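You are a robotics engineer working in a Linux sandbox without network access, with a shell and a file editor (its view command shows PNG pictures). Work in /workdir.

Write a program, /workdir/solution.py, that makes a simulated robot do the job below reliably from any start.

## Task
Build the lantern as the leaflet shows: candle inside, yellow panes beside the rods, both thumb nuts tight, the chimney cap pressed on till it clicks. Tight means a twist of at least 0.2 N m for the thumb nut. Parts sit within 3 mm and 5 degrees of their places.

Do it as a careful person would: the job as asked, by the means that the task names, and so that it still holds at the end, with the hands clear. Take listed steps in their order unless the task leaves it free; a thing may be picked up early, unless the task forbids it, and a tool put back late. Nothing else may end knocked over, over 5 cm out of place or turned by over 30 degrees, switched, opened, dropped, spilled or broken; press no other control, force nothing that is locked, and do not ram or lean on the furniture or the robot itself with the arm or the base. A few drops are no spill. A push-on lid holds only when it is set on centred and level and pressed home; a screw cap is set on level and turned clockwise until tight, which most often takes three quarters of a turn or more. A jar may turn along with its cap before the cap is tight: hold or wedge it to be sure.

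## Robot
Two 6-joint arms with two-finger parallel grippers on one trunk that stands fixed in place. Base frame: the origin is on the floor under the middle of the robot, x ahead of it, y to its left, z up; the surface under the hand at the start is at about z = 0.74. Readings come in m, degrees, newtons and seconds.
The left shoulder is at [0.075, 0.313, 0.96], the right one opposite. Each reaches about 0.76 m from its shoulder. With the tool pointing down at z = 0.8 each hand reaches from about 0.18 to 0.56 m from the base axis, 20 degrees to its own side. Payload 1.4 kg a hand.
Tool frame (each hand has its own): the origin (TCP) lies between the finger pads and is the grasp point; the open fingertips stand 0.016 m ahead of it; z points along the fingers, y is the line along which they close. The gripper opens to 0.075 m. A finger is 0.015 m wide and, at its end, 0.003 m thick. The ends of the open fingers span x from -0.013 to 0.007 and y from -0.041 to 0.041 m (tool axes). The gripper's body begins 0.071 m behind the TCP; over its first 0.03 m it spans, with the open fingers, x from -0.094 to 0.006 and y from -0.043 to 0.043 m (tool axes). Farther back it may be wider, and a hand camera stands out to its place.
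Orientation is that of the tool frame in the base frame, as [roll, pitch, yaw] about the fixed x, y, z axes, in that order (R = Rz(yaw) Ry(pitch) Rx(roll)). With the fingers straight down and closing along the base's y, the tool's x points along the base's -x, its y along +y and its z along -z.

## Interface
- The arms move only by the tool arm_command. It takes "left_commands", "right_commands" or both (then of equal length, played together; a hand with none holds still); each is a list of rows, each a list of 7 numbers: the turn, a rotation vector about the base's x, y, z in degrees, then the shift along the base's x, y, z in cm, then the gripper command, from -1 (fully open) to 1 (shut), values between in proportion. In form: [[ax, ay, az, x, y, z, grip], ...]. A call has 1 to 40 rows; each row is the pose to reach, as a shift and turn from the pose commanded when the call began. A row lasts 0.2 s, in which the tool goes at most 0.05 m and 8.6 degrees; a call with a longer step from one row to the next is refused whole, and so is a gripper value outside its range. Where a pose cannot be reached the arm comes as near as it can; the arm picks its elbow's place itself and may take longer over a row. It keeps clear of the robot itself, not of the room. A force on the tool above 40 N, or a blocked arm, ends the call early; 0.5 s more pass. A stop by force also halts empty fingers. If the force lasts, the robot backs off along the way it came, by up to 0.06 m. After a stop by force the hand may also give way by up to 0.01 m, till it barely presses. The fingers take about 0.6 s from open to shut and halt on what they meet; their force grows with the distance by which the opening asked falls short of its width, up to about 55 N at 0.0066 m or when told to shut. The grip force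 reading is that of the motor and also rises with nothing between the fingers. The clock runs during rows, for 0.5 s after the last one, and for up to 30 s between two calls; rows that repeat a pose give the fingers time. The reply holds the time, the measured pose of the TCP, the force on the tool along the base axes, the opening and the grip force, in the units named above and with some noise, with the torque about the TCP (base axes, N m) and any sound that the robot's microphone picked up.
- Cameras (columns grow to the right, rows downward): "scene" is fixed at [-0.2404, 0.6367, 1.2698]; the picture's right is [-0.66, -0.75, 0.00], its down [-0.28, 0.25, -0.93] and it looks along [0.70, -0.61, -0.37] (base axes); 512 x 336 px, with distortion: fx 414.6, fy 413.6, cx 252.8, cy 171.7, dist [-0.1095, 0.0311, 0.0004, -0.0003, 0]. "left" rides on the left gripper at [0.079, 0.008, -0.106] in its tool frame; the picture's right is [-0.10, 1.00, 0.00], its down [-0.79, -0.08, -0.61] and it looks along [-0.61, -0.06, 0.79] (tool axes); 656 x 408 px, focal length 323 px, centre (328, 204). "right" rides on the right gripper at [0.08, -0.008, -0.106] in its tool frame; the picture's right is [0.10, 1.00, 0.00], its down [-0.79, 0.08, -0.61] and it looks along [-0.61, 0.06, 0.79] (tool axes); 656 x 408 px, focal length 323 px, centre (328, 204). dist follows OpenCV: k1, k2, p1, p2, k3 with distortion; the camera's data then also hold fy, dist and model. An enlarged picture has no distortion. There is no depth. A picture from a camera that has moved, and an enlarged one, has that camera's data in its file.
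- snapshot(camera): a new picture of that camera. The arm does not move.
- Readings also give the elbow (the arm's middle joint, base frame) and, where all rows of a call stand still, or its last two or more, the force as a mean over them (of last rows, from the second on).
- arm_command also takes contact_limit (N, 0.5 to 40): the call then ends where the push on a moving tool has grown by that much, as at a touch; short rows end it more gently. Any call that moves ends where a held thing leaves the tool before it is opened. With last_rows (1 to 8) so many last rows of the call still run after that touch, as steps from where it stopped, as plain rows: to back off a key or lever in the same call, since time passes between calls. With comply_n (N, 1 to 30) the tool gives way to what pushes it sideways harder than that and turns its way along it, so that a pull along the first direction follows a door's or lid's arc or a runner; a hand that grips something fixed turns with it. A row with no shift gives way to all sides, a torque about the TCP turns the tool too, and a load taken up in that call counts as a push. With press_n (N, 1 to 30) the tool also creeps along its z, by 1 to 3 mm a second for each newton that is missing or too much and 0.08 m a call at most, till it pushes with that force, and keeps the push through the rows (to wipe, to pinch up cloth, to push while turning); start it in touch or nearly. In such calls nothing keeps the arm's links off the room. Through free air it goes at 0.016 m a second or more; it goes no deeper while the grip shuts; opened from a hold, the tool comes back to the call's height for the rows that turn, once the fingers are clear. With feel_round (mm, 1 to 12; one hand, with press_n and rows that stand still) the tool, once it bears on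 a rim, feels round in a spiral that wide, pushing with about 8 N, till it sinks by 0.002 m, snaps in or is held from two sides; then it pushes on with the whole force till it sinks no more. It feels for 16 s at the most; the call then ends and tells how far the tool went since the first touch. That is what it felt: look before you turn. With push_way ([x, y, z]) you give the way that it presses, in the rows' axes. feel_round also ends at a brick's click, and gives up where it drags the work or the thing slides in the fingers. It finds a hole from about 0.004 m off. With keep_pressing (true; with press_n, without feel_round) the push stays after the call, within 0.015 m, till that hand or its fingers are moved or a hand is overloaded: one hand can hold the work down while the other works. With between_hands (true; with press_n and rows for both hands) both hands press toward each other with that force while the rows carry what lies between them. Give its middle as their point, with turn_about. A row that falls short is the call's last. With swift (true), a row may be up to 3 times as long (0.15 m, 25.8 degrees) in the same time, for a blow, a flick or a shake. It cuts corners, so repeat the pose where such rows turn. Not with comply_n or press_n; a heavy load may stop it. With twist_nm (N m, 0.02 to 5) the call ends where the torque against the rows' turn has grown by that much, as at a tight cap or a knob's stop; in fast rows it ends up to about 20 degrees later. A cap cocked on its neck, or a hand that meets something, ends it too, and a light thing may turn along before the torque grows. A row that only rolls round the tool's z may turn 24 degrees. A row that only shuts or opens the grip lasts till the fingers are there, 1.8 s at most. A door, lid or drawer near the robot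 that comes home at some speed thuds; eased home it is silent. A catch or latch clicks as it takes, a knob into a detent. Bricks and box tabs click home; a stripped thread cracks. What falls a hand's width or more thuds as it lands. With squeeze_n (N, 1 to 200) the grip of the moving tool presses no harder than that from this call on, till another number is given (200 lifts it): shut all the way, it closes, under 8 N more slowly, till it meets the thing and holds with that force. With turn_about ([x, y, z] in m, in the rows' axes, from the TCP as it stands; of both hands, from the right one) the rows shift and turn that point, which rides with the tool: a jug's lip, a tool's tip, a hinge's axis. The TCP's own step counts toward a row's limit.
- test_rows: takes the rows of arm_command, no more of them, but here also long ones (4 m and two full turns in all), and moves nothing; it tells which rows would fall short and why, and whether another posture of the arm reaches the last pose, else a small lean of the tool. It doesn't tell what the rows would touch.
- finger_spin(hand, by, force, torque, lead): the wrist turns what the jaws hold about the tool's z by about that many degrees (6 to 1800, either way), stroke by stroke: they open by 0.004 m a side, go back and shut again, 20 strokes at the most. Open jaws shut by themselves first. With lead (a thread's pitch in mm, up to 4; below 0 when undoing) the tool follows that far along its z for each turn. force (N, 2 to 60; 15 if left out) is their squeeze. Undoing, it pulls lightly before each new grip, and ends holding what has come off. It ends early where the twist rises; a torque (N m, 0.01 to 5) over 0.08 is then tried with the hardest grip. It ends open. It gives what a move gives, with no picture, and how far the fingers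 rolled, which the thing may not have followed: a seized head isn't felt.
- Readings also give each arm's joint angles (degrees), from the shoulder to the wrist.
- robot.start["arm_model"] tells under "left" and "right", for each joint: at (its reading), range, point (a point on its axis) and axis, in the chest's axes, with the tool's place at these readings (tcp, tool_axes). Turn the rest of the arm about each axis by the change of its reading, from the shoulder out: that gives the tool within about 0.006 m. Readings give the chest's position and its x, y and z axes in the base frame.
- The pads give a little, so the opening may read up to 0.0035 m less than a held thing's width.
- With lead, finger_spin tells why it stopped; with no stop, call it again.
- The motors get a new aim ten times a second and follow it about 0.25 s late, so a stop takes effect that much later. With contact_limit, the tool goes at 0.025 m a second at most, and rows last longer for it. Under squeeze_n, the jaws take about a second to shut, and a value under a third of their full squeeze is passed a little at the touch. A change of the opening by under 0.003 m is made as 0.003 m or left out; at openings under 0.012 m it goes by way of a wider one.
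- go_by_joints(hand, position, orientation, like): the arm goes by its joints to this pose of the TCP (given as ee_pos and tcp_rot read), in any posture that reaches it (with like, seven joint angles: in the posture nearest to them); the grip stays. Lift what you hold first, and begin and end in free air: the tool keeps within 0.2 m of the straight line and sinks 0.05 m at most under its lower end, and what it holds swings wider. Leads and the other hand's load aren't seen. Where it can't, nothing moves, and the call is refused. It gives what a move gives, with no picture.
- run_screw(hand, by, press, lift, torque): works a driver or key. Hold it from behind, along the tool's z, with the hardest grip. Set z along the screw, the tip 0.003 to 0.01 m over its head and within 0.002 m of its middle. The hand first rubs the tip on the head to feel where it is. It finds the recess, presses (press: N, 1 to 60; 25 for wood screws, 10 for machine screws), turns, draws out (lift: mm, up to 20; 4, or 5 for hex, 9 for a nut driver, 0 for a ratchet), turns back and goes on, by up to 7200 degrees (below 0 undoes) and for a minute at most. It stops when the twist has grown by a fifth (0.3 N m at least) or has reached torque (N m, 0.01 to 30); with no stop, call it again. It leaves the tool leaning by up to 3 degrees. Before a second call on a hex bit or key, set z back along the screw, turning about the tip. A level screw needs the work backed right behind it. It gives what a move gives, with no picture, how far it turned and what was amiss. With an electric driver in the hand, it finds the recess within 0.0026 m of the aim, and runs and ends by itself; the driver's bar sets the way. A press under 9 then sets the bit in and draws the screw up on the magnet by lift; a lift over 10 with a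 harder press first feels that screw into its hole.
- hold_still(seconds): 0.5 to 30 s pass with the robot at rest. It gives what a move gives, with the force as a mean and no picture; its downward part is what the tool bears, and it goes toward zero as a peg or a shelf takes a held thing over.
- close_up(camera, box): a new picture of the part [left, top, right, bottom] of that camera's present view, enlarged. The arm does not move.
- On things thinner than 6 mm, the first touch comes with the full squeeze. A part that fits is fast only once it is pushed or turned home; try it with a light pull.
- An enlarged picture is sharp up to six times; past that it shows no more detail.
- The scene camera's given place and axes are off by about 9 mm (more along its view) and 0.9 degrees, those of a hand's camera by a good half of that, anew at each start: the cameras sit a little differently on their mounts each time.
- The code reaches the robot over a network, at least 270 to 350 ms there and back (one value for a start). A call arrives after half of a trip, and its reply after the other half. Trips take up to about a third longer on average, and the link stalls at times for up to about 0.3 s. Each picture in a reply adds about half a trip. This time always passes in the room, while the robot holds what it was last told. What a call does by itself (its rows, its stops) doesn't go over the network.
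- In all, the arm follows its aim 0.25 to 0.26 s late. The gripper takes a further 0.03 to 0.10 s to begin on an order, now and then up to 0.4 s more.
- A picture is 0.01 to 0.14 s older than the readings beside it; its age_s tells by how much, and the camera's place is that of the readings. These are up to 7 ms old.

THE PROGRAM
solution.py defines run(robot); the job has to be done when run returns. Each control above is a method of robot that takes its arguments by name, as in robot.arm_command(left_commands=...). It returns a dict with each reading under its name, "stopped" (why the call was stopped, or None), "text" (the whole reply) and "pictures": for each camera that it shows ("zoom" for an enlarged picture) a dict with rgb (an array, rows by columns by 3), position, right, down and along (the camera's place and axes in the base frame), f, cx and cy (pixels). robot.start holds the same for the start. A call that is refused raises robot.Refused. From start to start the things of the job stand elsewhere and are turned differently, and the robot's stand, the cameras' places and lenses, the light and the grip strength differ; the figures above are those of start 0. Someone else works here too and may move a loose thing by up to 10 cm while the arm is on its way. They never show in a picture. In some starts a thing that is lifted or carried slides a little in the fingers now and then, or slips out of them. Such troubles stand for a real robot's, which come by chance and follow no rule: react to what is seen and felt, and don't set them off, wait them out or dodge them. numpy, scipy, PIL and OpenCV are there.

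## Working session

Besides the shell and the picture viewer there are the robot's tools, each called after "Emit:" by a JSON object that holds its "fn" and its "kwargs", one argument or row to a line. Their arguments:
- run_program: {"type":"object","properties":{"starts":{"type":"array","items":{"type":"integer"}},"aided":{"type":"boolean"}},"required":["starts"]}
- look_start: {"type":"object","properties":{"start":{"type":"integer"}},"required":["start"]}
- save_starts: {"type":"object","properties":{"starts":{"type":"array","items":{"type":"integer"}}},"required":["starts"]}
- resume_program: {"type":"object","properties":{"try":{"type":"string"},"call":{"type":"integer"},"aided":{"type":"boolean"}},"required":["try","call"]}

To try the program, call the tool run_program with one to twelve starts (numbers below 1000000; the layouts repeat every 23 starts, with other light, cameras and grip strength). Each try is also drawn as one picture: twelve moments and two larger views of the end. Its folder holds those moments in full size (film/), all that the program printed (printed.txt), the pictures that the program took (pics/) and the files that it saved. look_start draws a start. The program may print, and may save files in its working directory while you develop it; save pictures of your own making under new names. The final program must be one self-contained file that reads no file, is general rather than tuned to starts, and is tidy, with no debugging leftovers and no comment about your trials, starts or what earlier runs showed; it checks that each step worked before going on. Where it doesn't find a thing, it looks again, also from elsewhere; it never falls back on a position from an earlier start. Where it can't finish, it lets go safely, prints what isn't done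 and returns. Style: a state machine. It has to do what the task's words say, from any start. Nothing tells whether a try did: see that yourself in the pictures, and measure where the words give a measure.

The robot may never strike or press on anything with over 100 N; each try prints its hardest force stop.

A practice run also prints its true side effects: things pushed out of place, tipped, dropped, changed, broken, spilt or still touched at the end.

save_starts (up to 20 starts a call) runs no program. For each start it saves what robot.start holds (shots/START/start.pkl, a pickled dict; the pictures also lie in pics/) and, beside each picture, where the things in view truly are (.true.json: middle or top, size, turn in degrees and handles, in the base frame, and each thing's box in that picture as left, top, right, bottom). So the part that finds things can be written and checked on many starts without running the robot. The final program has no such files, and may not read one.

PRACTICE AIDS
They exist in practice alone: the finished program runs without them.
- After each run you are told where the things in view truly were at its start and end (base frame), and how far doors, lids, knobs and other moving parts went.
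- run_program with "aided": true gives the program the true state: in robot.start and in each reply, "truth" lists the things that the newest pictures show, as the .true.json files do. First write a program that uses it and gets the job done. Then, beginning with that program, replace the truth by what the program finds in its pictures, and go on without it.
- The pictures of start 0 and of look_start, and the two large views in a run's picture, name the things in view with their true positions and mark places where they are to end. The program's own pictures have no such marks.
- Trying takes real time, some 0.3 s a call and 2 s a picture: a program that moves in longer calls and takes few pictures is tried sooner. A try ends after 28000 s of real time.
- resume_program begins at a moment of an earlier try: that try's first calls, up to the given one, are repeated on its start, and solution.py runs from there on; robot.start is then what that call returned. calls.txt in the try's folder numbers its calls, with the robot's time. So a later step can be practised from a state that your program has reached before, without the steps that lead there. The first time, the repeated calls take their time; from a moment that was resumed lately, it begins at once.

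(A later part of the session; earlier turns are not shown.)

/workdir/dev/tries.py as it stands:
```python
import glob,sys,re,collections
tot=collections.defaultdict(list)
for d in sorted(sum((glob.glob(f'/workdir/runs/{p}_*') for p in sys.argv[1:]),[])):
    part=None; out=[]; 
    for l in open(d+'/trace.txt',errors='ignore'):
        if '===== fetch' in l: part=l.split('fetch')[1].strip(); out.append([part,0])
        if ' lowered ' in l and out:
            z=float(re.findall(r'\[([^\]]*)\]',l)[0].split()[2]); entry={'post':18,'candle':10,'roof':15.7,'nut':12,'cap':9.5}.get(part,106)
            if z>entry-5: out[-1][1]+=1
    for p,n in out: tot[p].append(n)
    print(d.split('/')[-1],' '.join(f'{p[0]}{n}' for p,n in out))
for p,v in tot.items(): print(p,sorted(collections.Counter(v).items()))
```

```bash
cd /workdir; for d in runs/058_*; do echo "== $d"; grep -a -E "TROUBLE|Not done|Traceback" $d/trace.txt | cut -c1-150 | head -12; done; python3 dev/tries.py 058
```

```text
== runs/058_start309
235 t511 TROUBLE insert the base is not where it was
236 t519 TROUBLE review stopped in row 5 (left hand): the held thing left the tool; the commanded pose is now the measured one
288 t644 TROUBLE find not to be seen: red pane
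332 t738 TROUBLE find not to be seen: red pane
376 t845 TROUBLE find not to be seen: red pane
420 t947 TROUBLE find not to be seen: red pane
464 t1046 TROUBLE find not to be seen: red pane
508 t1145 TROUBLE find not to be seen: red pane
552 t1247 TROUBLE find not to be seen: red pane
596 t1348 TROUBLE find not to be seen: red pane
640 t1443 TROUBLE find not to be seen: red pane
684 t1551 TROUBLE find not to be seen: red pane
== runs/058_start310
433 t1015 TROUBLE insert the nut does not go home
437 t1020 TROUBLE insert the nut is not seen in the fingers
450 t1065 TROUBLE insert the nut is not seen in the fingers
455 t1074 TROUBLE insert the nut is not seen in the fingers
531 t1321 TROUBLE insert the nut does not go home
604 t1547 TROUBLE insert the nut does not go home
691 t1824 TROUBLE insert the nut does not go home
779 t2107 TROUBLE insert the nut does not go home
862 t2370 TROUBLE insert the nut does not go home
942 t2619 TROUBLE insert the nut does not go home
1025 t2878 TROUBLE insert the nut does not go home
1113 t3158 TROUBLE insert the nut does not go home
== runs/058_start311
== runs/058_start312
== runs/058_start313
== runs/058_start314
== runs/058_start315
== runs/058_start316
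159 t343 TROUBLE fetch stopped in row 6 (left hand): the held thing left the tool; the commanded pose is now the measured one
330 t728 TROUBLE insert stopped in row 8 (right hand): the held thing left the tool; the commanded pose is now the measured one
== runs/058_start317
== runs/058_start318
058_start309 c0 p0 p1 p0 p0 r0 r0
058_start310 c0 p4 p0 p1 p0 r0 r0 y0 y0 r0 n105
058_start311 c0 p1 p1 p2 p2 r0 r0 y0 y0 r0 n0 n0 c0
058_start312 c0 p1 p2 p1 p0 r0 r0 y0 y0 r0 n0 n0 c2
058_start313 c0 p1 p0 p0 p0 r0 r0 y0 y0 r0 n0 n0 c0
058_start314 c0 p0 p0 p0 p2 r0 r0 y0 y0 r0 n1 n0 c1
058_start315 c0 p0 p0 p0 p0 r0 r0 y0 y0 r0 n0 n0 c0
058_start316 c0 p1 p0 p0 p0 p0 r0 r0 y0 y0 r0 r0 n1 n0 c1
058_start317 c0 p2 p1 p0 p1 r0 r0 y0 y0 r0 n0 n0 c0
058_start318 c0 p0 p2 p0 p1 r0 r0 y0 y0 r0 n0 n0 c0
candle [(0, 10)]
post [(0, 23), (1, 11), (2, 6), (4, 1)]
red pane [(0, 20)]
yellow pane [(0, 18)]
roof [(0, 10)]
nut [(0, 14), (1, 2), (105, 1)]
cap [(0, 5), (1, 2), (2, 1)]
```

```bash
cd /workdir; ls; wc -l src/*; grep -a TROUBLE runs/058_start309/trace.txt | head -20; grep -a TROUBLE runs/058_start310/trace.txt | head -20
```

```text
dev
old
pics
r
runs
s
shots
solution.py
src
start0
t
tmp
    17 src/00_head.py
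   127 src/10_geometry.py
    75 src/20_kinematics.py
   150 src/30_shapes.py
   110 src/35_parts.py
   367 src/40_vision.py
   139 src/50_calibration.py
   159 src/55_arm.py
   227 src/60_workplace.py
   356 src/65_finding.py
   253 src/70_handling.py
   380 src/75_fitting.py
   259 src/80_job.py
  2619 total
235 t511 TROUBLE insert the base is not where it was
236 t519 TROUBLE review stopped in row 5 (left hand): the held thing left the tool; the commanded pose is now the measured one
288 t644 TROUBLE find not to be seen: red pane
332 t738 TROUBLE find not to be seen: red pane
376 t845 TROUBLE find not to be seen: red pane
420 t947 TROUBLE find not to be seen: red pane
464 t1046 TROUBLE find not to be seen: red pane
508 t1145 TROUBLE find not to be seen: red pane
552 t1247 TROUBLE find not to be seen: red pane
596 t1348 TROUBLE find not to be seen: red pane
640 t1443 TROUBLE find not to be seen: red pane
684 t1551 TROUBLE find not to be seen: red pane
728 t1650 TROUBLE find not to be seen: red pane
772 t1750 TROUBLE find not to be seen: red pane
816 t1850 TROUBLE find not to be seen: red pane
860 t1955 TROUBLE find not to be seen: red pane
904 t2063 TROUBLE find not to be seen: red pane
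948 t2163 TROUBLE find not to be seen: red pane
992 t2267 TROUBLE find not to be seen: red pane
1036 t2362 TROUBLE find not to be seen: red pane
433 t1015 TROUBLE insert the nut does not go home
437 t1020 TROUBLE insert the nut is not seen in the fingers
450 t1065 TROUBLE insert the nut is not seen in the fingers
455 t1074 TROUBLE insert the nut is not seen in the fingers
531 t1321 TROUBLE insert the nut does not go home
604 t1547 TROUBLE insert the nut does not go home
691 t1824 TROUBLE insert the nut does not go home
779 t2107 TROUBLE insert the nut does not go home
862 t2370 TROUBLE insert the nut does not go home
942 t2619 TROUBLE insert the nut does not go home
1025 t2878 TROUBLE insert the nut does not go home
1113 t3158 TROUBLE insert the nut does not go home
1203 t3445 TROUBLE insert the nut does not go home
1290 t3721 TROUBLE insert the nut does not go home
1357 t3913 TROUBLE insert the nut does not go home
1447 t4197 TROUBLE insert the nut does not go home
```

```bash
cd /workdir; cat src/75_fitting* 
```

```text
# ---------------------------------------------------------------- fitting parts

TIGHT = 0.32  # N m as read: the twist that is asked for, and the wrist's own friction
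MEETING = vec(0.44, 0, 0.98)
SPARE_SPOTS = [(0.3, -0.27), (0.3, -0.34), (0.24, -0.22), (0.3, -0.41), (0.43, 0.01), (0.3, 0.34), (0.3, 0.27)]

# Where the parts go on the base (x, y and z in millimetres, and yaw), how high above its place
# a part first meets the lantern, and the tilts of the tool with which it may be put there.
Fitting = namedtuple("Fitting", "places entry tilts hands")
FITTINGS = {
    "candle": Fitting([(0, 0, 24, 0)], 10 * MM, TILTS[:7], "left or right"),
    "post": Fitting([(50 * i, 50 * j, 6, 0) for i, j in QUARTERS], 18 * MM, TILTS[:13], "left"),
    "red pane": Fitting([(0, 50 * j, 24, 0) for j in SIDES], 106 * MM, range(-30, 31, 5), "left"),
    "yellow pane": Fitting([(50 * i, 0, 24, 90) for i in SIDES], 106 * MM, range(-30, 31, 5), "left"),
    "roof": Fitting([(0, 0, 130.3, 0)], 15.7 * MM, TILTS[:9], "right"),
    "nut": Fitting([(80.1 * i, 0, 134, 0) for i in SIDES], 12 * MM, (0,), "left or right"),
    "cap": Fitting([(0, 0, 184, 0)], 9.5 * MM, TILTS[:3], "left or right")}


def places_of(name):
    return [flat_pose(x * MM, y * MM, z * MM, yaw) for x, y, z, yaw in FITTINGS[name].places]


class Fitter(Handler):
    """Puts parts into their places, while the other hand's camera watches."""

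    def spare_places(self, thing):
        """Free places on the table for a part: upright ones, those from which a squat part falls
        upright, those in which it lies on its side, and those in which it lies upside down."""
        others, stances = self.obstacles(thing), [(0, 0), (0, 90)]
        if thing.shape in FASTENERS:
            stances = [(0, 0), *((way, 28) for way in (0, 180, 90, -90)), (0, 90), (0, 180)]
        if thing.shape is POST and cdist([thing.pose[:2, 3]], SPARE_SPOTS).min() > 20 * MM:
            stances.reverse()
        spots = SPARE_SPOTS[::-1] if thing.shape is POST else SPARE_SPOTS
        for (way, lean), (x, y) in itertools.product(stances, spots):
            R = turn(Z * (way + math.copysign(90, y))) @ turn(Y * lean)
            low = (thing.shape.corners @ R.T)[:, 2].min()
            T = pose((x, y, TABLE - low), R)
            if min(gap_between(thing.shape, T, o.shape, o.pose, 0.04) for o in others) > 0.039:
                yield T

    def set_aside(self, thing):
        """Set a part down where it is out of the way and easy to take."""
        if thing.shape in FASTENERS and upside_down(thing.pose):
            return self.turn_over(thing)
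        lowers = range(0, 97, 24) if thing.shape is POST else (0,)
        plan = thing.shape is not PANE and self.plan(thing, self.spare_places(thing), self.arms, lowers=lowers)
        if not plan:
            thing.lost = thing.parent is None
            if thing.lost and thing.shape is POST and lean_of(thing.pose) > 80:
                self.rake(thing)
            raise Trouble(f"no way to take the {thing.kind.name}")
        self.pick_up(thing, plan)
        self.put_down(plan.arm, plan.end)

    def turn_over(self, thing):
        """Hold a squat part that lies upside down out to the other hand, which sets it down upright."""
        kind, giver = thing.kind, self.nearest_arm(thing.centre)
        taker, side = self.other(giver), 1 if giver is self.right else -1
        meetings = [pose((0.42, 0.05 * side, z), turn(Z * 102 * side) @ turn(Y * 90)) for z in (1, 1.08)]
        plan = self.plan(thing, meetings, [giver], (150, 160, -150, -160), 0, (4,))
        if not plan:
            thing.lost = True
            raise Trouble(f"no way to turn the {kind.name} over")
        self.pick_up(thing, plan)
        self.travel(giver, plan.end @ plan.grip, exact=True)
        crosswise = [G for G in grips(kind, (0,))[0][1] if abs(G[:3, 1] @ plan.grip[:3, 1]) < 0.1]
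        grip = max(crosswise, key=lambda G: taker.room(backed(thing.pose @ G, kind)))
        self.pick_up(thing, Plan(taker, grip, None))
        self.park(giver)
        self.put_away(taker)

    def offers(self, taker, pane, target):
        """The usual grips on a pane, as plans; with a target, only those that can bring it there."""
        kind, fitting = pane.kind, FITTINGS[pane.kind.name]
        for cost, alike in grips(kind, fitting.tilts):
            end, lift = None, fitting.entry + LIFT / 2
            if target is not None:
                there = [*self.obstacles(pane), Blocker(PANE, target, 0)]
                costs = [self.strain(taker, kind, target @ G, narrow_for(kind), there, lift) for G in alike]
                cost, end = cost + min(costs), target @ alike[np.argmin(costs)]
            if cost < math.inf:
                yield from ((cost, Plan(taker, G, None if end is None else end @ inverse(G))) for G in alike)

    def meeting(self, giver, offers):
        """Where to hold a pane out, its pose in that hand (either end up), and the offer to take there."""
        pane, taker, choices = giver.held, self.other(giver), []
        for pitch, yaw, face in itertools.product((0, -25, -50), range(0, 360, 15), (90, -90)):
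            R = turn(-Y * pitch) @ turn(Z * yaw) @ turn(X * face)
            T = pose(MEETING - R @ PANE.middle, R) @ inverse(pane.local)
            if giver.room(T) > 5:
                for local, (cost, plan) in itertools.product((pane.local, pane.local @ end_for_end(PANE)), offers):
                    room = min(giver.room(T), taker.room(backed(T @ local @ plan.grip, pane.kind)))
                    if room > 5:
                        choices.append((cost + 60 / room, T, local, plan))
        for _, T, local, plan in sorted(choices, key=lambda choice: choice[0]):
            P, obstacles = T @ local @ plan.grip, [*self.obstacles(pane), Blocker(giver.shape, T, 15 * MM)]
            if (self.elbow_room(taker, taker.joints(P), giver.joints(T)) > 0.01
                    and self.strain(taker, pane.kind, P, wide_for(pane.kind), obstacles) < math.inf):
                return T, local, plan
        raise Trouble(f"no way to pass the {pane.kind.name} to the {taker.hand} hand")

    def pass_over(self, giver, target=None):
        """Hold a pane out to the other hand, which looks at it and takes it by one end; gives its plan."""
        pane, taker = giver.held, self.other(giver)
        T, pane.local, plan = self.meeting(giver, list(self.offers(taker, pane, target)))
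        say("meeting", T, T @ pane.local @ plan.grip, giver.joints(T).round().tolist(), taker.joints(T @ pane.local @ plan.grip).round().tolist())  #DBG
        self.park(taker)
        self.travel(giver, T, exact=True)
        points = apply(pane.pose, PANE.corners)
        self.travel(taker, self.vantage(taker, [pane], points, 0.26, 45, beside=[T]), ask_way=False)
        if not self.refresh(taker, pane, 9 * sliding(giver)):
            raise Trouble(f"the {pane.kind.name} is not seen in the fingers")
        self.pick_up(pane, plan, 0)
        self.park(giver)
        return plan

    def put_away(self, arm):
        """Set the held part down on a spare place, in whatever grip it is."""
        thing = arm.held
        if thing.shape is PANE and thing.slot is not None:
            return self.put_back(arm)
        for T, spin in itertools.product(self.spare_places(thing), range(0, 360, 30)):
            T = turned(T, turn(Z * spin), apply(T, thing.shape.middle))
            if self.strain(arm, thing.kind, T @ inverse(thing.local), arm.opening, self.obstacles(thing)) < 9:
                return self.put_down(arm, T)
        raise Trouble(f"no room to put the {thing.kind.name} down")

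    def put_back(self, arm):
        """Stand the held part in its slot in the rack again."""
        thing = arm.held
        tool = max((self.rack.pose @ thing.slot @ flat_pose(0, 0, 0, yaw) @ inverse(thing.local)
                    for yaw in (0, 180)), key=arm.room)
        self.travel(arm, rise(tool, LIFT), exact=True)
        arm.move(tool, 4 * MM)
        thing.parent, thing.local = self.rack, thing.slot
        self.let_go(thing.kind, arm)

    def put_down(self, arm, T):
        thing = arm.held
        tool = T @ inverse(thing.local)
        self.travel(arm, rise(tool, 18 * MM), exact=True)
        arm.move(rise(tool, -4 * MM), 4 * MM)
        T = shifted(T, level(origin(thing.pose) - origin(T)))
        thing.put(T if lean_of(T) > 45 else flat_pose(*T[:2, 3], TABLE, yaw_of(T)))
        thing.lost = thing.shape in FASTENERS and lean_of(T) > 45
        self.let_go(thing.kind, arm)

    def shove(self, thing, way, arms):
        """Slide a thing along a way, or along its first half; or else clear that way first."""
        in_the_way = self.sweeps(thing, way)
        if in_the_way:
            if in_the_way[0].kind.name not in FITTINGS:
                raise Trouble(f"the {in_the_way[0].kind.name} is in the way")
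            return self.set_aside(in_the_way[0])
        for part in (way, way[:len(way) // 2 + 1]):
            plans = self.plan_slide(thing, part, arms)
            if plans:
                return self.slide(thing, part, plans)
        raise Trouble(f"no way to take hold of the {thing.kind.name}")

    def holding(self, arm, place, height):
        """The tool's pose that has the held part so high over its place."""
        return rise(self.base.pose @ place, height) @ inverse(arm.held.local)

    def offset(self, thing, place):
        """Where a part is from its place."""
        return origin(thing.pose) - origin(self.base.pose @ place)

    def engaged(self, thing, place):
        """Whether a part has gone into its place, if not yet all the way."""
        offset, entry = self.offset(thing, place), FITTINGS[thing.kind.name].entry
        return length(level(offset)) < 4 * MM and offset[2] < entry - 3.5 * MM and lean_of(thing.pose) < 4

    def watching(self, arm, place, T):
        """A pose from which the other hand sees the held part from the side, the tool being at T."""
        thing, watcher = arm.held, self.other(arm)
        points = apply(T @ thing.local, thing.shape.skin)
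        points = points[points[:, 2] < points[:, 2].min() + 30 * MM]
        if thing.shape is ROOF:
            points = np.vstack([points, points - Z * 0.1])
        handy = heading(self.base.centre - ROOTS[watcher.hand])
        azimuth = handy + np.clip(wrap(heading(T[:3, 1]) - handy, 180), -30, 30)
        return self.vantage(watcher, [thing], points, 0.27, 36, azimuth, beside=[T, self.holding(arm, place, 0)])

    def stand_by(self, arm, place):
        """Bring the held part over its place, and the other hand to where it sees it."""
        watcher, thing = self.other(arm), arm.held
        if self.engaged(thing, place):
            return self.travel(watcher, self.watching(arm, place, arm.pose), ask_way=False)
        T = self.holding(arm, place, FITTINGS[thing.kind.name].entry + 14 * MM)
        view = self.watching(arm, place, T)
        self.travel(watcher, view)
        self.travel(arm, T)
        self.travel(watcher, view, ask_way=False)

    def observe(self, arm, thing, place, doubts):
        """Where both cameras show a part that is at or over its place; None if they don't."""
        viewers, pictures, shape = (self.other(arm), arm), [], thing.shape
        points = np.vstack([apply(thing.pose, shape.corners), apply(self.base.pose, BASE.corners)])
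        for viewer in viewers:
            pictures.append(self.look(viewer, points, 2.5))
            self.anchor(viewer, pictures[-1], thing)
        if min(picture.slack for picture in pictures) > 1 * MM:
            self.base.lost = True
            raise Trouble("the base is not where it was")
        for viewer, picture in zip(viewers, pictures):
            picture.blockers = self.blockers(viewer, [thing])
        T, height, fits = thing.pose, self.offset(thing, place)[2], []
        if shape is PANE and self.engaged(thing, place) and height < 15 * MM:
            T, doubts = rise(self.base.pose @ place, height), IN_GROOVES
        for doubt in doubts:
            starts = [locate(picture, shape, T, doubt, 0.8).pose for picture in pictures]
            fits.append(fit_edges(pictures, shape, T, doubt, starts, (6, 4, 3)))
            if fits[-1].share > 0.8:
                break
        fit = max(fits, key=lambda fit: fit.share)
        if shape is POST:
            fit = fit_edges(pictures, shape, lengthwise(pictures, shape, fit.pose), doubts[0], reaches=(3, 3))
        note(f"observe {thing.kind.name}", pictures, shape, fit, step_between(T, fit.pose), against_truth(self, thing, fit.pose), Quiet((T, doubts)))  #DBG
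        if fit.share < 0.62:
            return None
        return wick_up(pictures, fit.pose) if shape is CANDLE and not arm.held else fit.pose

    def measure(self, arm, place):
        """Find how the held part truly lies in the fingers, between which it may have slid."""
        thing = arm.held
        T = self.observe(arm, thing, place, [spread(1.5 * MM, 1) + sliding(arm) * much for much in (1, 16)])
        if T is None:
            raise Trouble(f"the {thing.kind.name} is not seen in the fingers")
        thing.put(T, arm)

    def lift_clear(self, arm, place):
        """If the held part touches its place, raise it off."""
        offset = self.offset(arm.held, place)
        short = FITTINGS[arm.held.kind.name].entry + 7.5 * MM - offset[2]
        if short > 5 * MM and length(level(offset)) < 20 * MM:
            arm.move(rise(arm.pose, short), 5 * MM)

    def poise(self, arm, place):
        """Bring the held part to rest exactly over its place; tells if nothing hindered that."""
        height = FITTINGS[arm.held.kind.name].entry + 4.5 * MM
        self.lift_clear(arm, place)
        for _ in range(3):
            arm.settle(arm.line(self.holding(arm, place, height), 6 * MM), Arm.GENTLY)
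            miss = length(level(self.offset(arm.held, place)))
            say("poised", self.offset(arm.held, place) * 1e3 - Z * height * 1e3)  #DBG
            if miss < 0.7 * MM:
                break
        return miss < 3 * MM

    def feel_in(self, arm, place):
        """If the held part rests on the rim of its place, slide it round in a spiral till it sinks in."""
        thing, entry = arm.held, FITTINGS[arm.held.kind.name].entry
        T, pressed = self.holding(arm, place, entry - 6 * MM), arm.aimed
        for turns in np.arange(0, 6, 0.1).reshape(3, -1):
            if self.engaged(thing, place) or self.offset(thing, place)[2] < entry - 5 * MM:
                break
            arm.play([arm.joints(shifted(T, toward(360 * k) * (1.5 + 0.85 * k) * MM)) for k in turns])
            say("circled", self.offset(thing, place) * 1e3)  #DBG
        if not near(arm.aimed, pressed, 1 * MM, 1):
            arm.move(pressed, 3 * MM)

    def seat(self, arm, place):
        """Lower the held part into its place till it is seen there, or felt to stop right there."""
        thing, entry = arm.held, FITTINGS[arm.held.kind.name].entry
        before, beyond = math.inf, 5 * MM
        for attempt in range(8):
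            self.measure(arm, place)
            height = self.offset(thing, place)[2]
            if not self.engaged(thing, place):
                if self.poise(arm, place):
                    arm.move(self.holding(arm, place, entry - 10 * MM), 2.5 * MM)
                    if thing.shape is NUT or attempt > 1:
                        self.feel_in(arm, place)
            elif thing.shape in FASTENERS or height < 1.5 * MM or before - 0.6 * MM < height < 3 * MM:
                return
            else:
                arm.move(self.holding(arm, place, -beyond), 6 * MM)
                before, beyond = height, beyond + 4 * MM
                say("pushed", self.offset(thing, place) * 1e3, (arm.q - arm.goal).round(2).tolist())  #DBG
                if abs(self.offset(thing, place)[2]) < 1.2 * MM:
                    return
            say("lowered", self.offset(thing, place) * 1e3, (arm.q - arm.goal).round(2).tolist())  #DBG
        raise Trouble(f"the {thing.kind.name} does not go home")

    def hand_over(self, arm):
        """Count the held part as sitting on the lantern, to be looked at anew once it is fast."""
        thing, arm.held = arm.held, None
        thing.put(thing.pose, self.base)
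        thing.fast, thing.lost, self.base.lost = False, True, True

    def stroke(self, arm, place):
        """Joint angles, a degree apart, by which the hand can turn a nut clockwise."""
        nut, G = rise(self.base.pose @ place, 1.5 * MM), grips(KINDS["nut"], (0,))[0][1][0]
        joints = [arm.joints(nut @ flat_pose(0, 0, 0, -yaw) @ G) for yaw in range(720)]
        runs = [list(run) for possible, run in itertools.groupby(joints, lambda q: joint_room(q) > 4) if possible]
        runs = sorted((run for run in runs if len(run) >= 45), key=len, reverse=True)
        if not runs:
            raise Trouble(f"the {arm.hand} arm has no room to turn the nut")
        run = min(runs, key=lambda run: min(abs(q[5] - arm.q[5]) for q in run) // 5)
        return run[max(0, len(run) - 169) // 2:][:169]

    def regrasp(self, arm, stroke, squeeze):
        """Open the fingers, go back to the start of a stroke and shut them on the nut again."""
        here = np.argmin([abs(q[5] - arm.q[5]) for q in stroke])
        arm.goal = arm.q
        arm.set_fingers(wide_for(KINDS["nut"]))
        arm.settle(stroke[:here + 1:21][::-1], Arm.GENTLY, swift=True)
        arm.shut(squeeze)
        if not arm.grips(KINDS["nut"]):
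            raise Trouble("the fingers missed the nut")

    def screw_down(self, arm, nut, place):
        """Run the nut down in quick strokes and make its last turn in short steps, till the
        wrist has felt it tight in two fresh grips."""
        stroke, felt_tight = self.stroke(arm, place), 0
        free_turns = min(self.offset(nut, place)[2], THREAD) / PITCH - 0.6
        for _ in range(int(free_turns * 360 / len(stroke))):
            self.regrasp(arm, stroke, nut.kind.squeeze)
            arm.twist(stroke[::14], swift=True)
            say("stroke", arm.moment[2], arm.opening)  #DBG
        for _ in range(1400 // len(stroke)):
            self.regrasp(arm, stroke, 200)
            step = 3 if felt_tight else 7
            for k in range(step, len(stroke), 3 * step):
                torque = arm.twist(stroke[k:k + 3 * step:step])
                if "nutlog" in CONFIG: self.look(arm)  #DBG
                say("step", k, torque, arm.opening, arm.pose, (arm.q - arm.goal).round(2).tolist(), [(t["centre"], t["yaw"]) for t in truth("nut") + truth("lantern base") if "nutlog" in CONFIG and length(np.subtract(t["centre"], origin(arm.pose))) < 0.13])  #DBG
                if torque > TIGHT:
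                    break
            felt_tight = felt_tight + 1 if torque > TIGHT else 0
            if felt_tight == 2:
                return
        raise Trouble("the nut does not get tight")

    def press_home(self, arm, cap):
        """Set the fingertips on the cap's shoulder and press harder and harder till it snaps on."""
        headings = heading(-arm.pose[:3, 0]) + np.arange(-90, 91, 10)
        T = max((pose(origin(cap.pose) + Z * 38 * MM, tool_axes(yaw)) for yaw in headings), key=arm.room)
        self.let_go(cap.kind, arm)
        arm.busy_with, arm.grip = cap.kind, arm.grip_for(26 * MM)
        arm.settle(arm.line(T, 8 * MM), Arm.GENTLY, squeeze_n=200)
        with suppress(Trouble):
            for force in range(3, 42, 3):
                sunk = T[2, 3] - arm.pose[2, 3]
                if arm.clicked or sunk > 20 * MM:
                    break
                arm.play([arm.joints(rise(T, -sunk))] * 3, -Z * force)
                say("press", force, (origin(arm.pose) - origin(T)) * 1e3, arm.heard, DEV["robot"].last[arm.hand + "_force"], arm.opening * 1e3)  #DBG
        if not arm.clicked:
            raise Trouble("the cap does not click")

    def settled(self, thing, T, place):
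        """Take a part that is seen at T as fitted, if that is its place; tells if it is."""
        thing.put(T)
        thing.fitted = thing.fast and self.engaged(thing, place) and length(self.offset(thing, place)) < 3.2 * MM
        if thing.fitted:
            x, y, _ = apply(inverse(self.base.pose), origin(T))
            exact = flat_pose(x, y, place[2, 3], yaw_of(T) - yaw_of(self.base.pose))
            thing.parent, thing.local = self.base, exact if thing.shape is ROOF else place
        return thing.fitted

    def release(self, arm, place):
        """Let go of a part that is home, and see that it stays there."""
        thing, home = arm.held, self.base.pose @ place
        thing.put(home)
        self.let_go(thing.kind, arm)
        T = self.observe(arm, thing, place, [spread(1.5 * MM, 1), spread(8 * MM, 5)])
        thing.lost = T is None
        if T is None or not self.settled(thing, T, place):
            raise Trouble(f"the {thing.kind.name} did not stay in its place")

    def open_places(self, name):
        taken = [origin(thing.local) for thing in self.named(name) if thing.fitted]
        return [T for T in places_of(name) if all(length(origin(T) - spot) > 20 * MM for spot in taken)]

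    def loose(self, name):
        return [thing for thing in self.named(name) if not thing.fitted]
```

```bash
cd /workdir; cat src/80_job*
```

```text
# ---------------------------------------------------------------- the job

WORK_SPOT, RACK_NEAR = (0.285, -0.015, 87), 0.44
PATIENCE = 50  # steps in which no part gets fitted


class Job(Fitter):
    """The state machine: each state does one step and names the next."""

    def __init__(self, robot):
        super().__init__(robot)
        self.part = self.place = self.way = self.rack_home = None
        self.things.append(Thing(KINDS["base"], np.eye(4), self.calibration))
        self.surveyed, self.steps, self.most_fitted, self.strays = False, 0, 0, []

    def work(self, state):
        while state != "done":
            if checkpoint(self, state): break  #DBG
            self.steps += 1
            try:
                state = getattr(self, state)() if self.steps < PATIENCE else self.give_up()
            except (Trouble, self.robot.Refused) as trouble:
                say("TROUBLE", state, trouble)  #DBG
                print(f"{state}: {trouble}")
                state, self.setbacks = "recover", self.setbacks + 1

    def survey(self):
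        """Learn how the arms and cameras truly sit, by looking at the fingers and at the base."""
        for arm in self.arms:
            self.see_fingers(arm)
        self.park(self.left)
        self.find_base()
        for arm in (self.right, self.left):
            seen = [self.view_base(arm, *view) for view in ((0, 50), (-40, 45), (40, 55), (0, 72))]
            self.park(arm)
            if sum(seen) < 3:
                raise Trouble("the base is not seen well")
        self.surveyed, self.base.lost = True, False
        return "find"

    def find(self):
        """Look for all that has not been found yet, or has been lost."""
        if self.base.lost:
            return "review"
        if not self.named("rack"):
            self.stock_rack()
        if self.rack.lost:
            self.rack.put(self.find_fixture(self.left, self.rack.kind, self.frame(self.rack)[1], self.rack))
            self.rack.lost = False
        self.strays += [thing for thing in self.things if thing.lost]
        self.things = [thing for thing in self.things if not thing.lost]
        for thing in self.strays[:]:
            if self.trace(thing):
                self.strays.remove(thing)
                self.things.append(thing)
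        for name in ("roof", "board"):
            if not self.named(name):
                self.things.append(Thing(KINDS[name], self.find_fixture(self.right, KINDS[name], KINDS[name].shape)))
        missing = [name for name, fitting in FITTINGS.items() for _ in fitting.places[len(self.named(name)):]]
        if missing:
            self.find_small(missing, self.strays)
        self.strays = []
        return "insert" if self.part and self.part.parent in self.arms else "choose"

    def review(self):
        """See anew where the base stands, and the roof, which a nut may drag within its play."""
        free = [arm for arm in self.arms if not arm.held]
        self.calibration.place_base(self.base.pose, 4 * MM, 2.5)
        self.base.lost = not all([self.view_base(arm, 0, 40) for arm in free])
        if self.base.lost:
            self.find_base()
        elif len(free) == 2 and not self.open_places("roof"):
            roof, place = self.named("roof")[0], places_of("roof")[0]
            T = self.observe(self.right, roof, place, [spread(1 * MM, 0.5)])
            if T is not None and length(origin(T) - origin(self.base.pose @ place)) < 2.5 * MM:
                self.settled(roof, T, place)
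        return "find"

    def trace(self, thing):
        """Whether a lost part is seen at its place on the base, or back in the rack."""
        thing.lost = False
        for place in self.open_places(thing.kind.name):
            if length(level(self.offset(thing, place))) < 25 * MM:
                T = self.seen_at(thing.kind, self.base.pose @ place)
                if T is not None:
                    self.settled(thing, T, place)
                    return True
        if thing.slot is not None and self.seen_at(thing.kind, self.rack.pose @ thing.slot) is not None:
            thing.parent, thing.local = self.rack, thing.slot
            return True
        return False

    def stock_rack(self):
        """Find the rack, and tell its panes apart by their colour."""
        posts = [pose(vec(x, -66, 10) * MM) for x in RACK_ROW]
        panes = [flat_pose(x * MM, 40 * MM, 10 * MM, 90) for x in RACK_ROW]
        full = Shape().add(RACK, np.eye(4))
        for slot in posts:
            full.add(POST, slot)
        rack = Thing(KINDS["rack"], self.find_fixture(self.left, KINDS["rack"], full))
        picture = self.look(self.left)
        strip = [(x * MM, 0, z * MM) for x in range(-35, 36, 5) for z in (85, 90, 95)]
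        panes.sort(key=lambda slot: picture.redness(apply(rack.pose @ slot, strip)))
        say("redness", [round(picture.redness(apply(rack.pose @ slot, strip)), 2) for slot in panes], [slot[0, 3] for slot in panes])  #DBG
        self.things.append(rack)
        for name, slot in zip(["post"] * 4 + ["yellow pane"] * 2 + ["red pane"] * 2, posts + panes):
            self.things.append(Thing(KINDS[name], slot, rack))
            self.things[-1].slot = slot

    def recover(self):
        """After trouble, let go of all but a part that is on its way to the lantern."""
        for arm in sorted(self.arms, key=lambda arm: arm.held is not None):
            thing = arm.held
            gripped, in_turn = thing and arm.grips(thing.kind), thing and thing is self.part
            sitting = in_turn and self.engaged(thing, self.place)
            if gripped and in_turn and self.way and not (sitting and thing.shape in FASTENERS):
                self.lift_clear(arm, self.place)
            elif gripped and not sitting:
                self.put_away(arm)
            elif arm.busy_with:
                if thing:
                    thing.put(thing.pose)
                    thing.lost = True
                self.let_go(arm.busy_with, arm)
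        return "find" if self.surveyed else "survey"

    def way_to_work(self):
        """Poses that take the base back toward the robot, then sideways and round to the work spot."""
        (x, y, _), yaw = origin(self.base.pose), yaw_of(self.base.pose)
        askew = wrap(WORK_SPOT[2] - yaw, 180)
        change = vec(WORK_SPOT[0] - x, WORK_SPOT[1] - y, askew - np.clip(askew, -10, 10))
        count = int(np.abs(change * (1, 1, 2 * MM)).sum() / 0.035) + 2
        return [flat_pose(x + change[0] * (1 - (1 - s) ** 2), y + change[1] * s ** 2, TABLE, yaw + change[2] * s ** 2)
                for s in np.linspace(0, 1, count)]

    def draw_base(self):
        self.way = None
        self.shove(self.base, self.way_to_work(), self.arms)
        return "find"

    def choose(self):
        """Name the next step of the leaflet."""
        name = next((name for name in FITTINGS if self.open_places(name)), None)
        fitted = sum(thing.fitted for thing in self.things)
        if fitted > self.most_fitted:
            self.most_fitted, self.steps, self.setbacks = fitted, 0, 0
        leeway = 3 if fitted else 1
        if self.loose("roof") and not near(self.base.pose, self.way_to_work()[-1], 12 * MM * leeway, 6 * leeway):
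            return "draw_base"
        if name in ("roof", None) and self.rack_home is not None:
            return "return_rack"
        if name is None:
            return "withdraw"
        fitting = FITTINGS[name]
        arms = [arm for arm in self.arms if arm.hand in fitting.hands]
        fallen_first = KINDS[name].shape is PANE and self.setbacks < 4  # it may lean on the other
        self.part, self.place = min(itertools.product(self.loose(name), self.open_places(name)), key=lambda pair: (
            not self.engaged(*pair), (lean_of(pair[0].pose) > 10) != fallen_first, pair[0].centre[0],
            -length(apply(self.base.pose, origin(pair[1])) - ROOTS[arms[-1].hand])))
        if name == "post" and self.part.parent is None:
            arms = self.arms
        self.adopt(self.plan(self.part, [self.base.pose @ self.place], arms, fitting.tilts, fitting.entry + LIFT / 2))
        if self.way is None and self.part.shape is PANE and self.part.local is not self.part.slot:
            self.way = self.plan_rim(self.part)
        if self.part.parent is self.rack:
            too_far = self.rack.pose[0, 3] - RACK_NEAR
            if too_far > 15 * MM and len(self.loose("post")) < 2 or too_far > -15 * MM and self.way is None:
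                return "draw_rack"
        return "fetch" if self.way else "regrip"

    def adopt(self, way):
        """Go by a plan, whose end tells which way round the part takes its place."""
        self.way = way
        if way and way.end is not None:
            self.place = inverse(self.base.pose) @ way.end

    def draw_rack(self):
        x, y, _ = origin(self.rack.pose)
        if self.rack_home is None:
            self.rack_home = self.rack.pose
        yaw = np.clip(yaw_of(self.rack.pose), -20, 15)
        self.move_rack(flat_pose(min(RACK_NEAR, x - 20 * MM), max(y, 0.22), TABLE, yaw))
        return "find"

    def return_rack(self):
        self.move_rack(self.rack_home)
        if near(self.rack.pose, self.rack_home, 15 * MM, 12):
            self.rack_home = None
        return "find"

    def move_rack(self, T):
        self.way = None
        count = int(length(origin(T) - origin(self.rack.pose)) / 0.03) + 2
        self.shove(self.rack, [between(self.rack.pose, T, s) for s in np.linspace(0, 1, count)], [self.left])

    def regrip(self):
        self.set_aside(self.part)
        return "find"

    def fetch(self):
        lift = 2 * LIFT if self.way.end is None else 0 if self.engaged(self.part, self.place) else LIFT
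        self.pick_up(self.part, self.way, lift)
        return "insert"

    def pass_on(self):
        """Pass a pane that is held anyhow from hand to hand, till the left one holds it as usual."""
        giver = self.part.parent
        self.adopt(self.pass_over(giver, self.base.pose @ self.place if giver is self.right else None))
        return "insert"

    def insert(self):
        if self.way.end is None:
            return "pass_on"
        arm = self.part.parent
        self.stand_by(arm, self.place)
        self.seat(arm, self.place)
        return {"nut": "tighten", "cap": "press"}.get(self.part.kind.name, "leave")

    def tighten(self):
        arm = self.part.parent
        self.park(self.other(arm))
        self.hand_over(arm)
        self.screw_down(arm, self.part, self.place)
        self.part.fast = True
        self.let_go(self.part.kind, arm)
        return "find"

    def press(self):
        arm = self.part.parent
        self.park(self.other(arm))
        self.hand_over(arm)
        self.press_home(arm, self.part)
        self.part.fast = True
        self.let_go(self.part.kind, arm)
        return "find"

    def leave(self):
        self.release(self.part.parent, self.place)
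        return "choose"

    def withdraw(self):
        for arm in self.arms:
            self.park(arm)
        return "done"

    def give_up(self):
        """Put down what the hands hold, draw them back and tell what is not done."""
        self.way = None
        for step in (self.recover, self.withdraw):
            try:
                step()
            except (Trouble, self.robot.Refused) as trouble:
                print(f"give_up: {trouble}")
        print("Not done:", ", ".join(name for name in FITTINGS for _ in self.open_places(name)))
        return "done"


def run(robot):
    Job(robot).work("survey")
```

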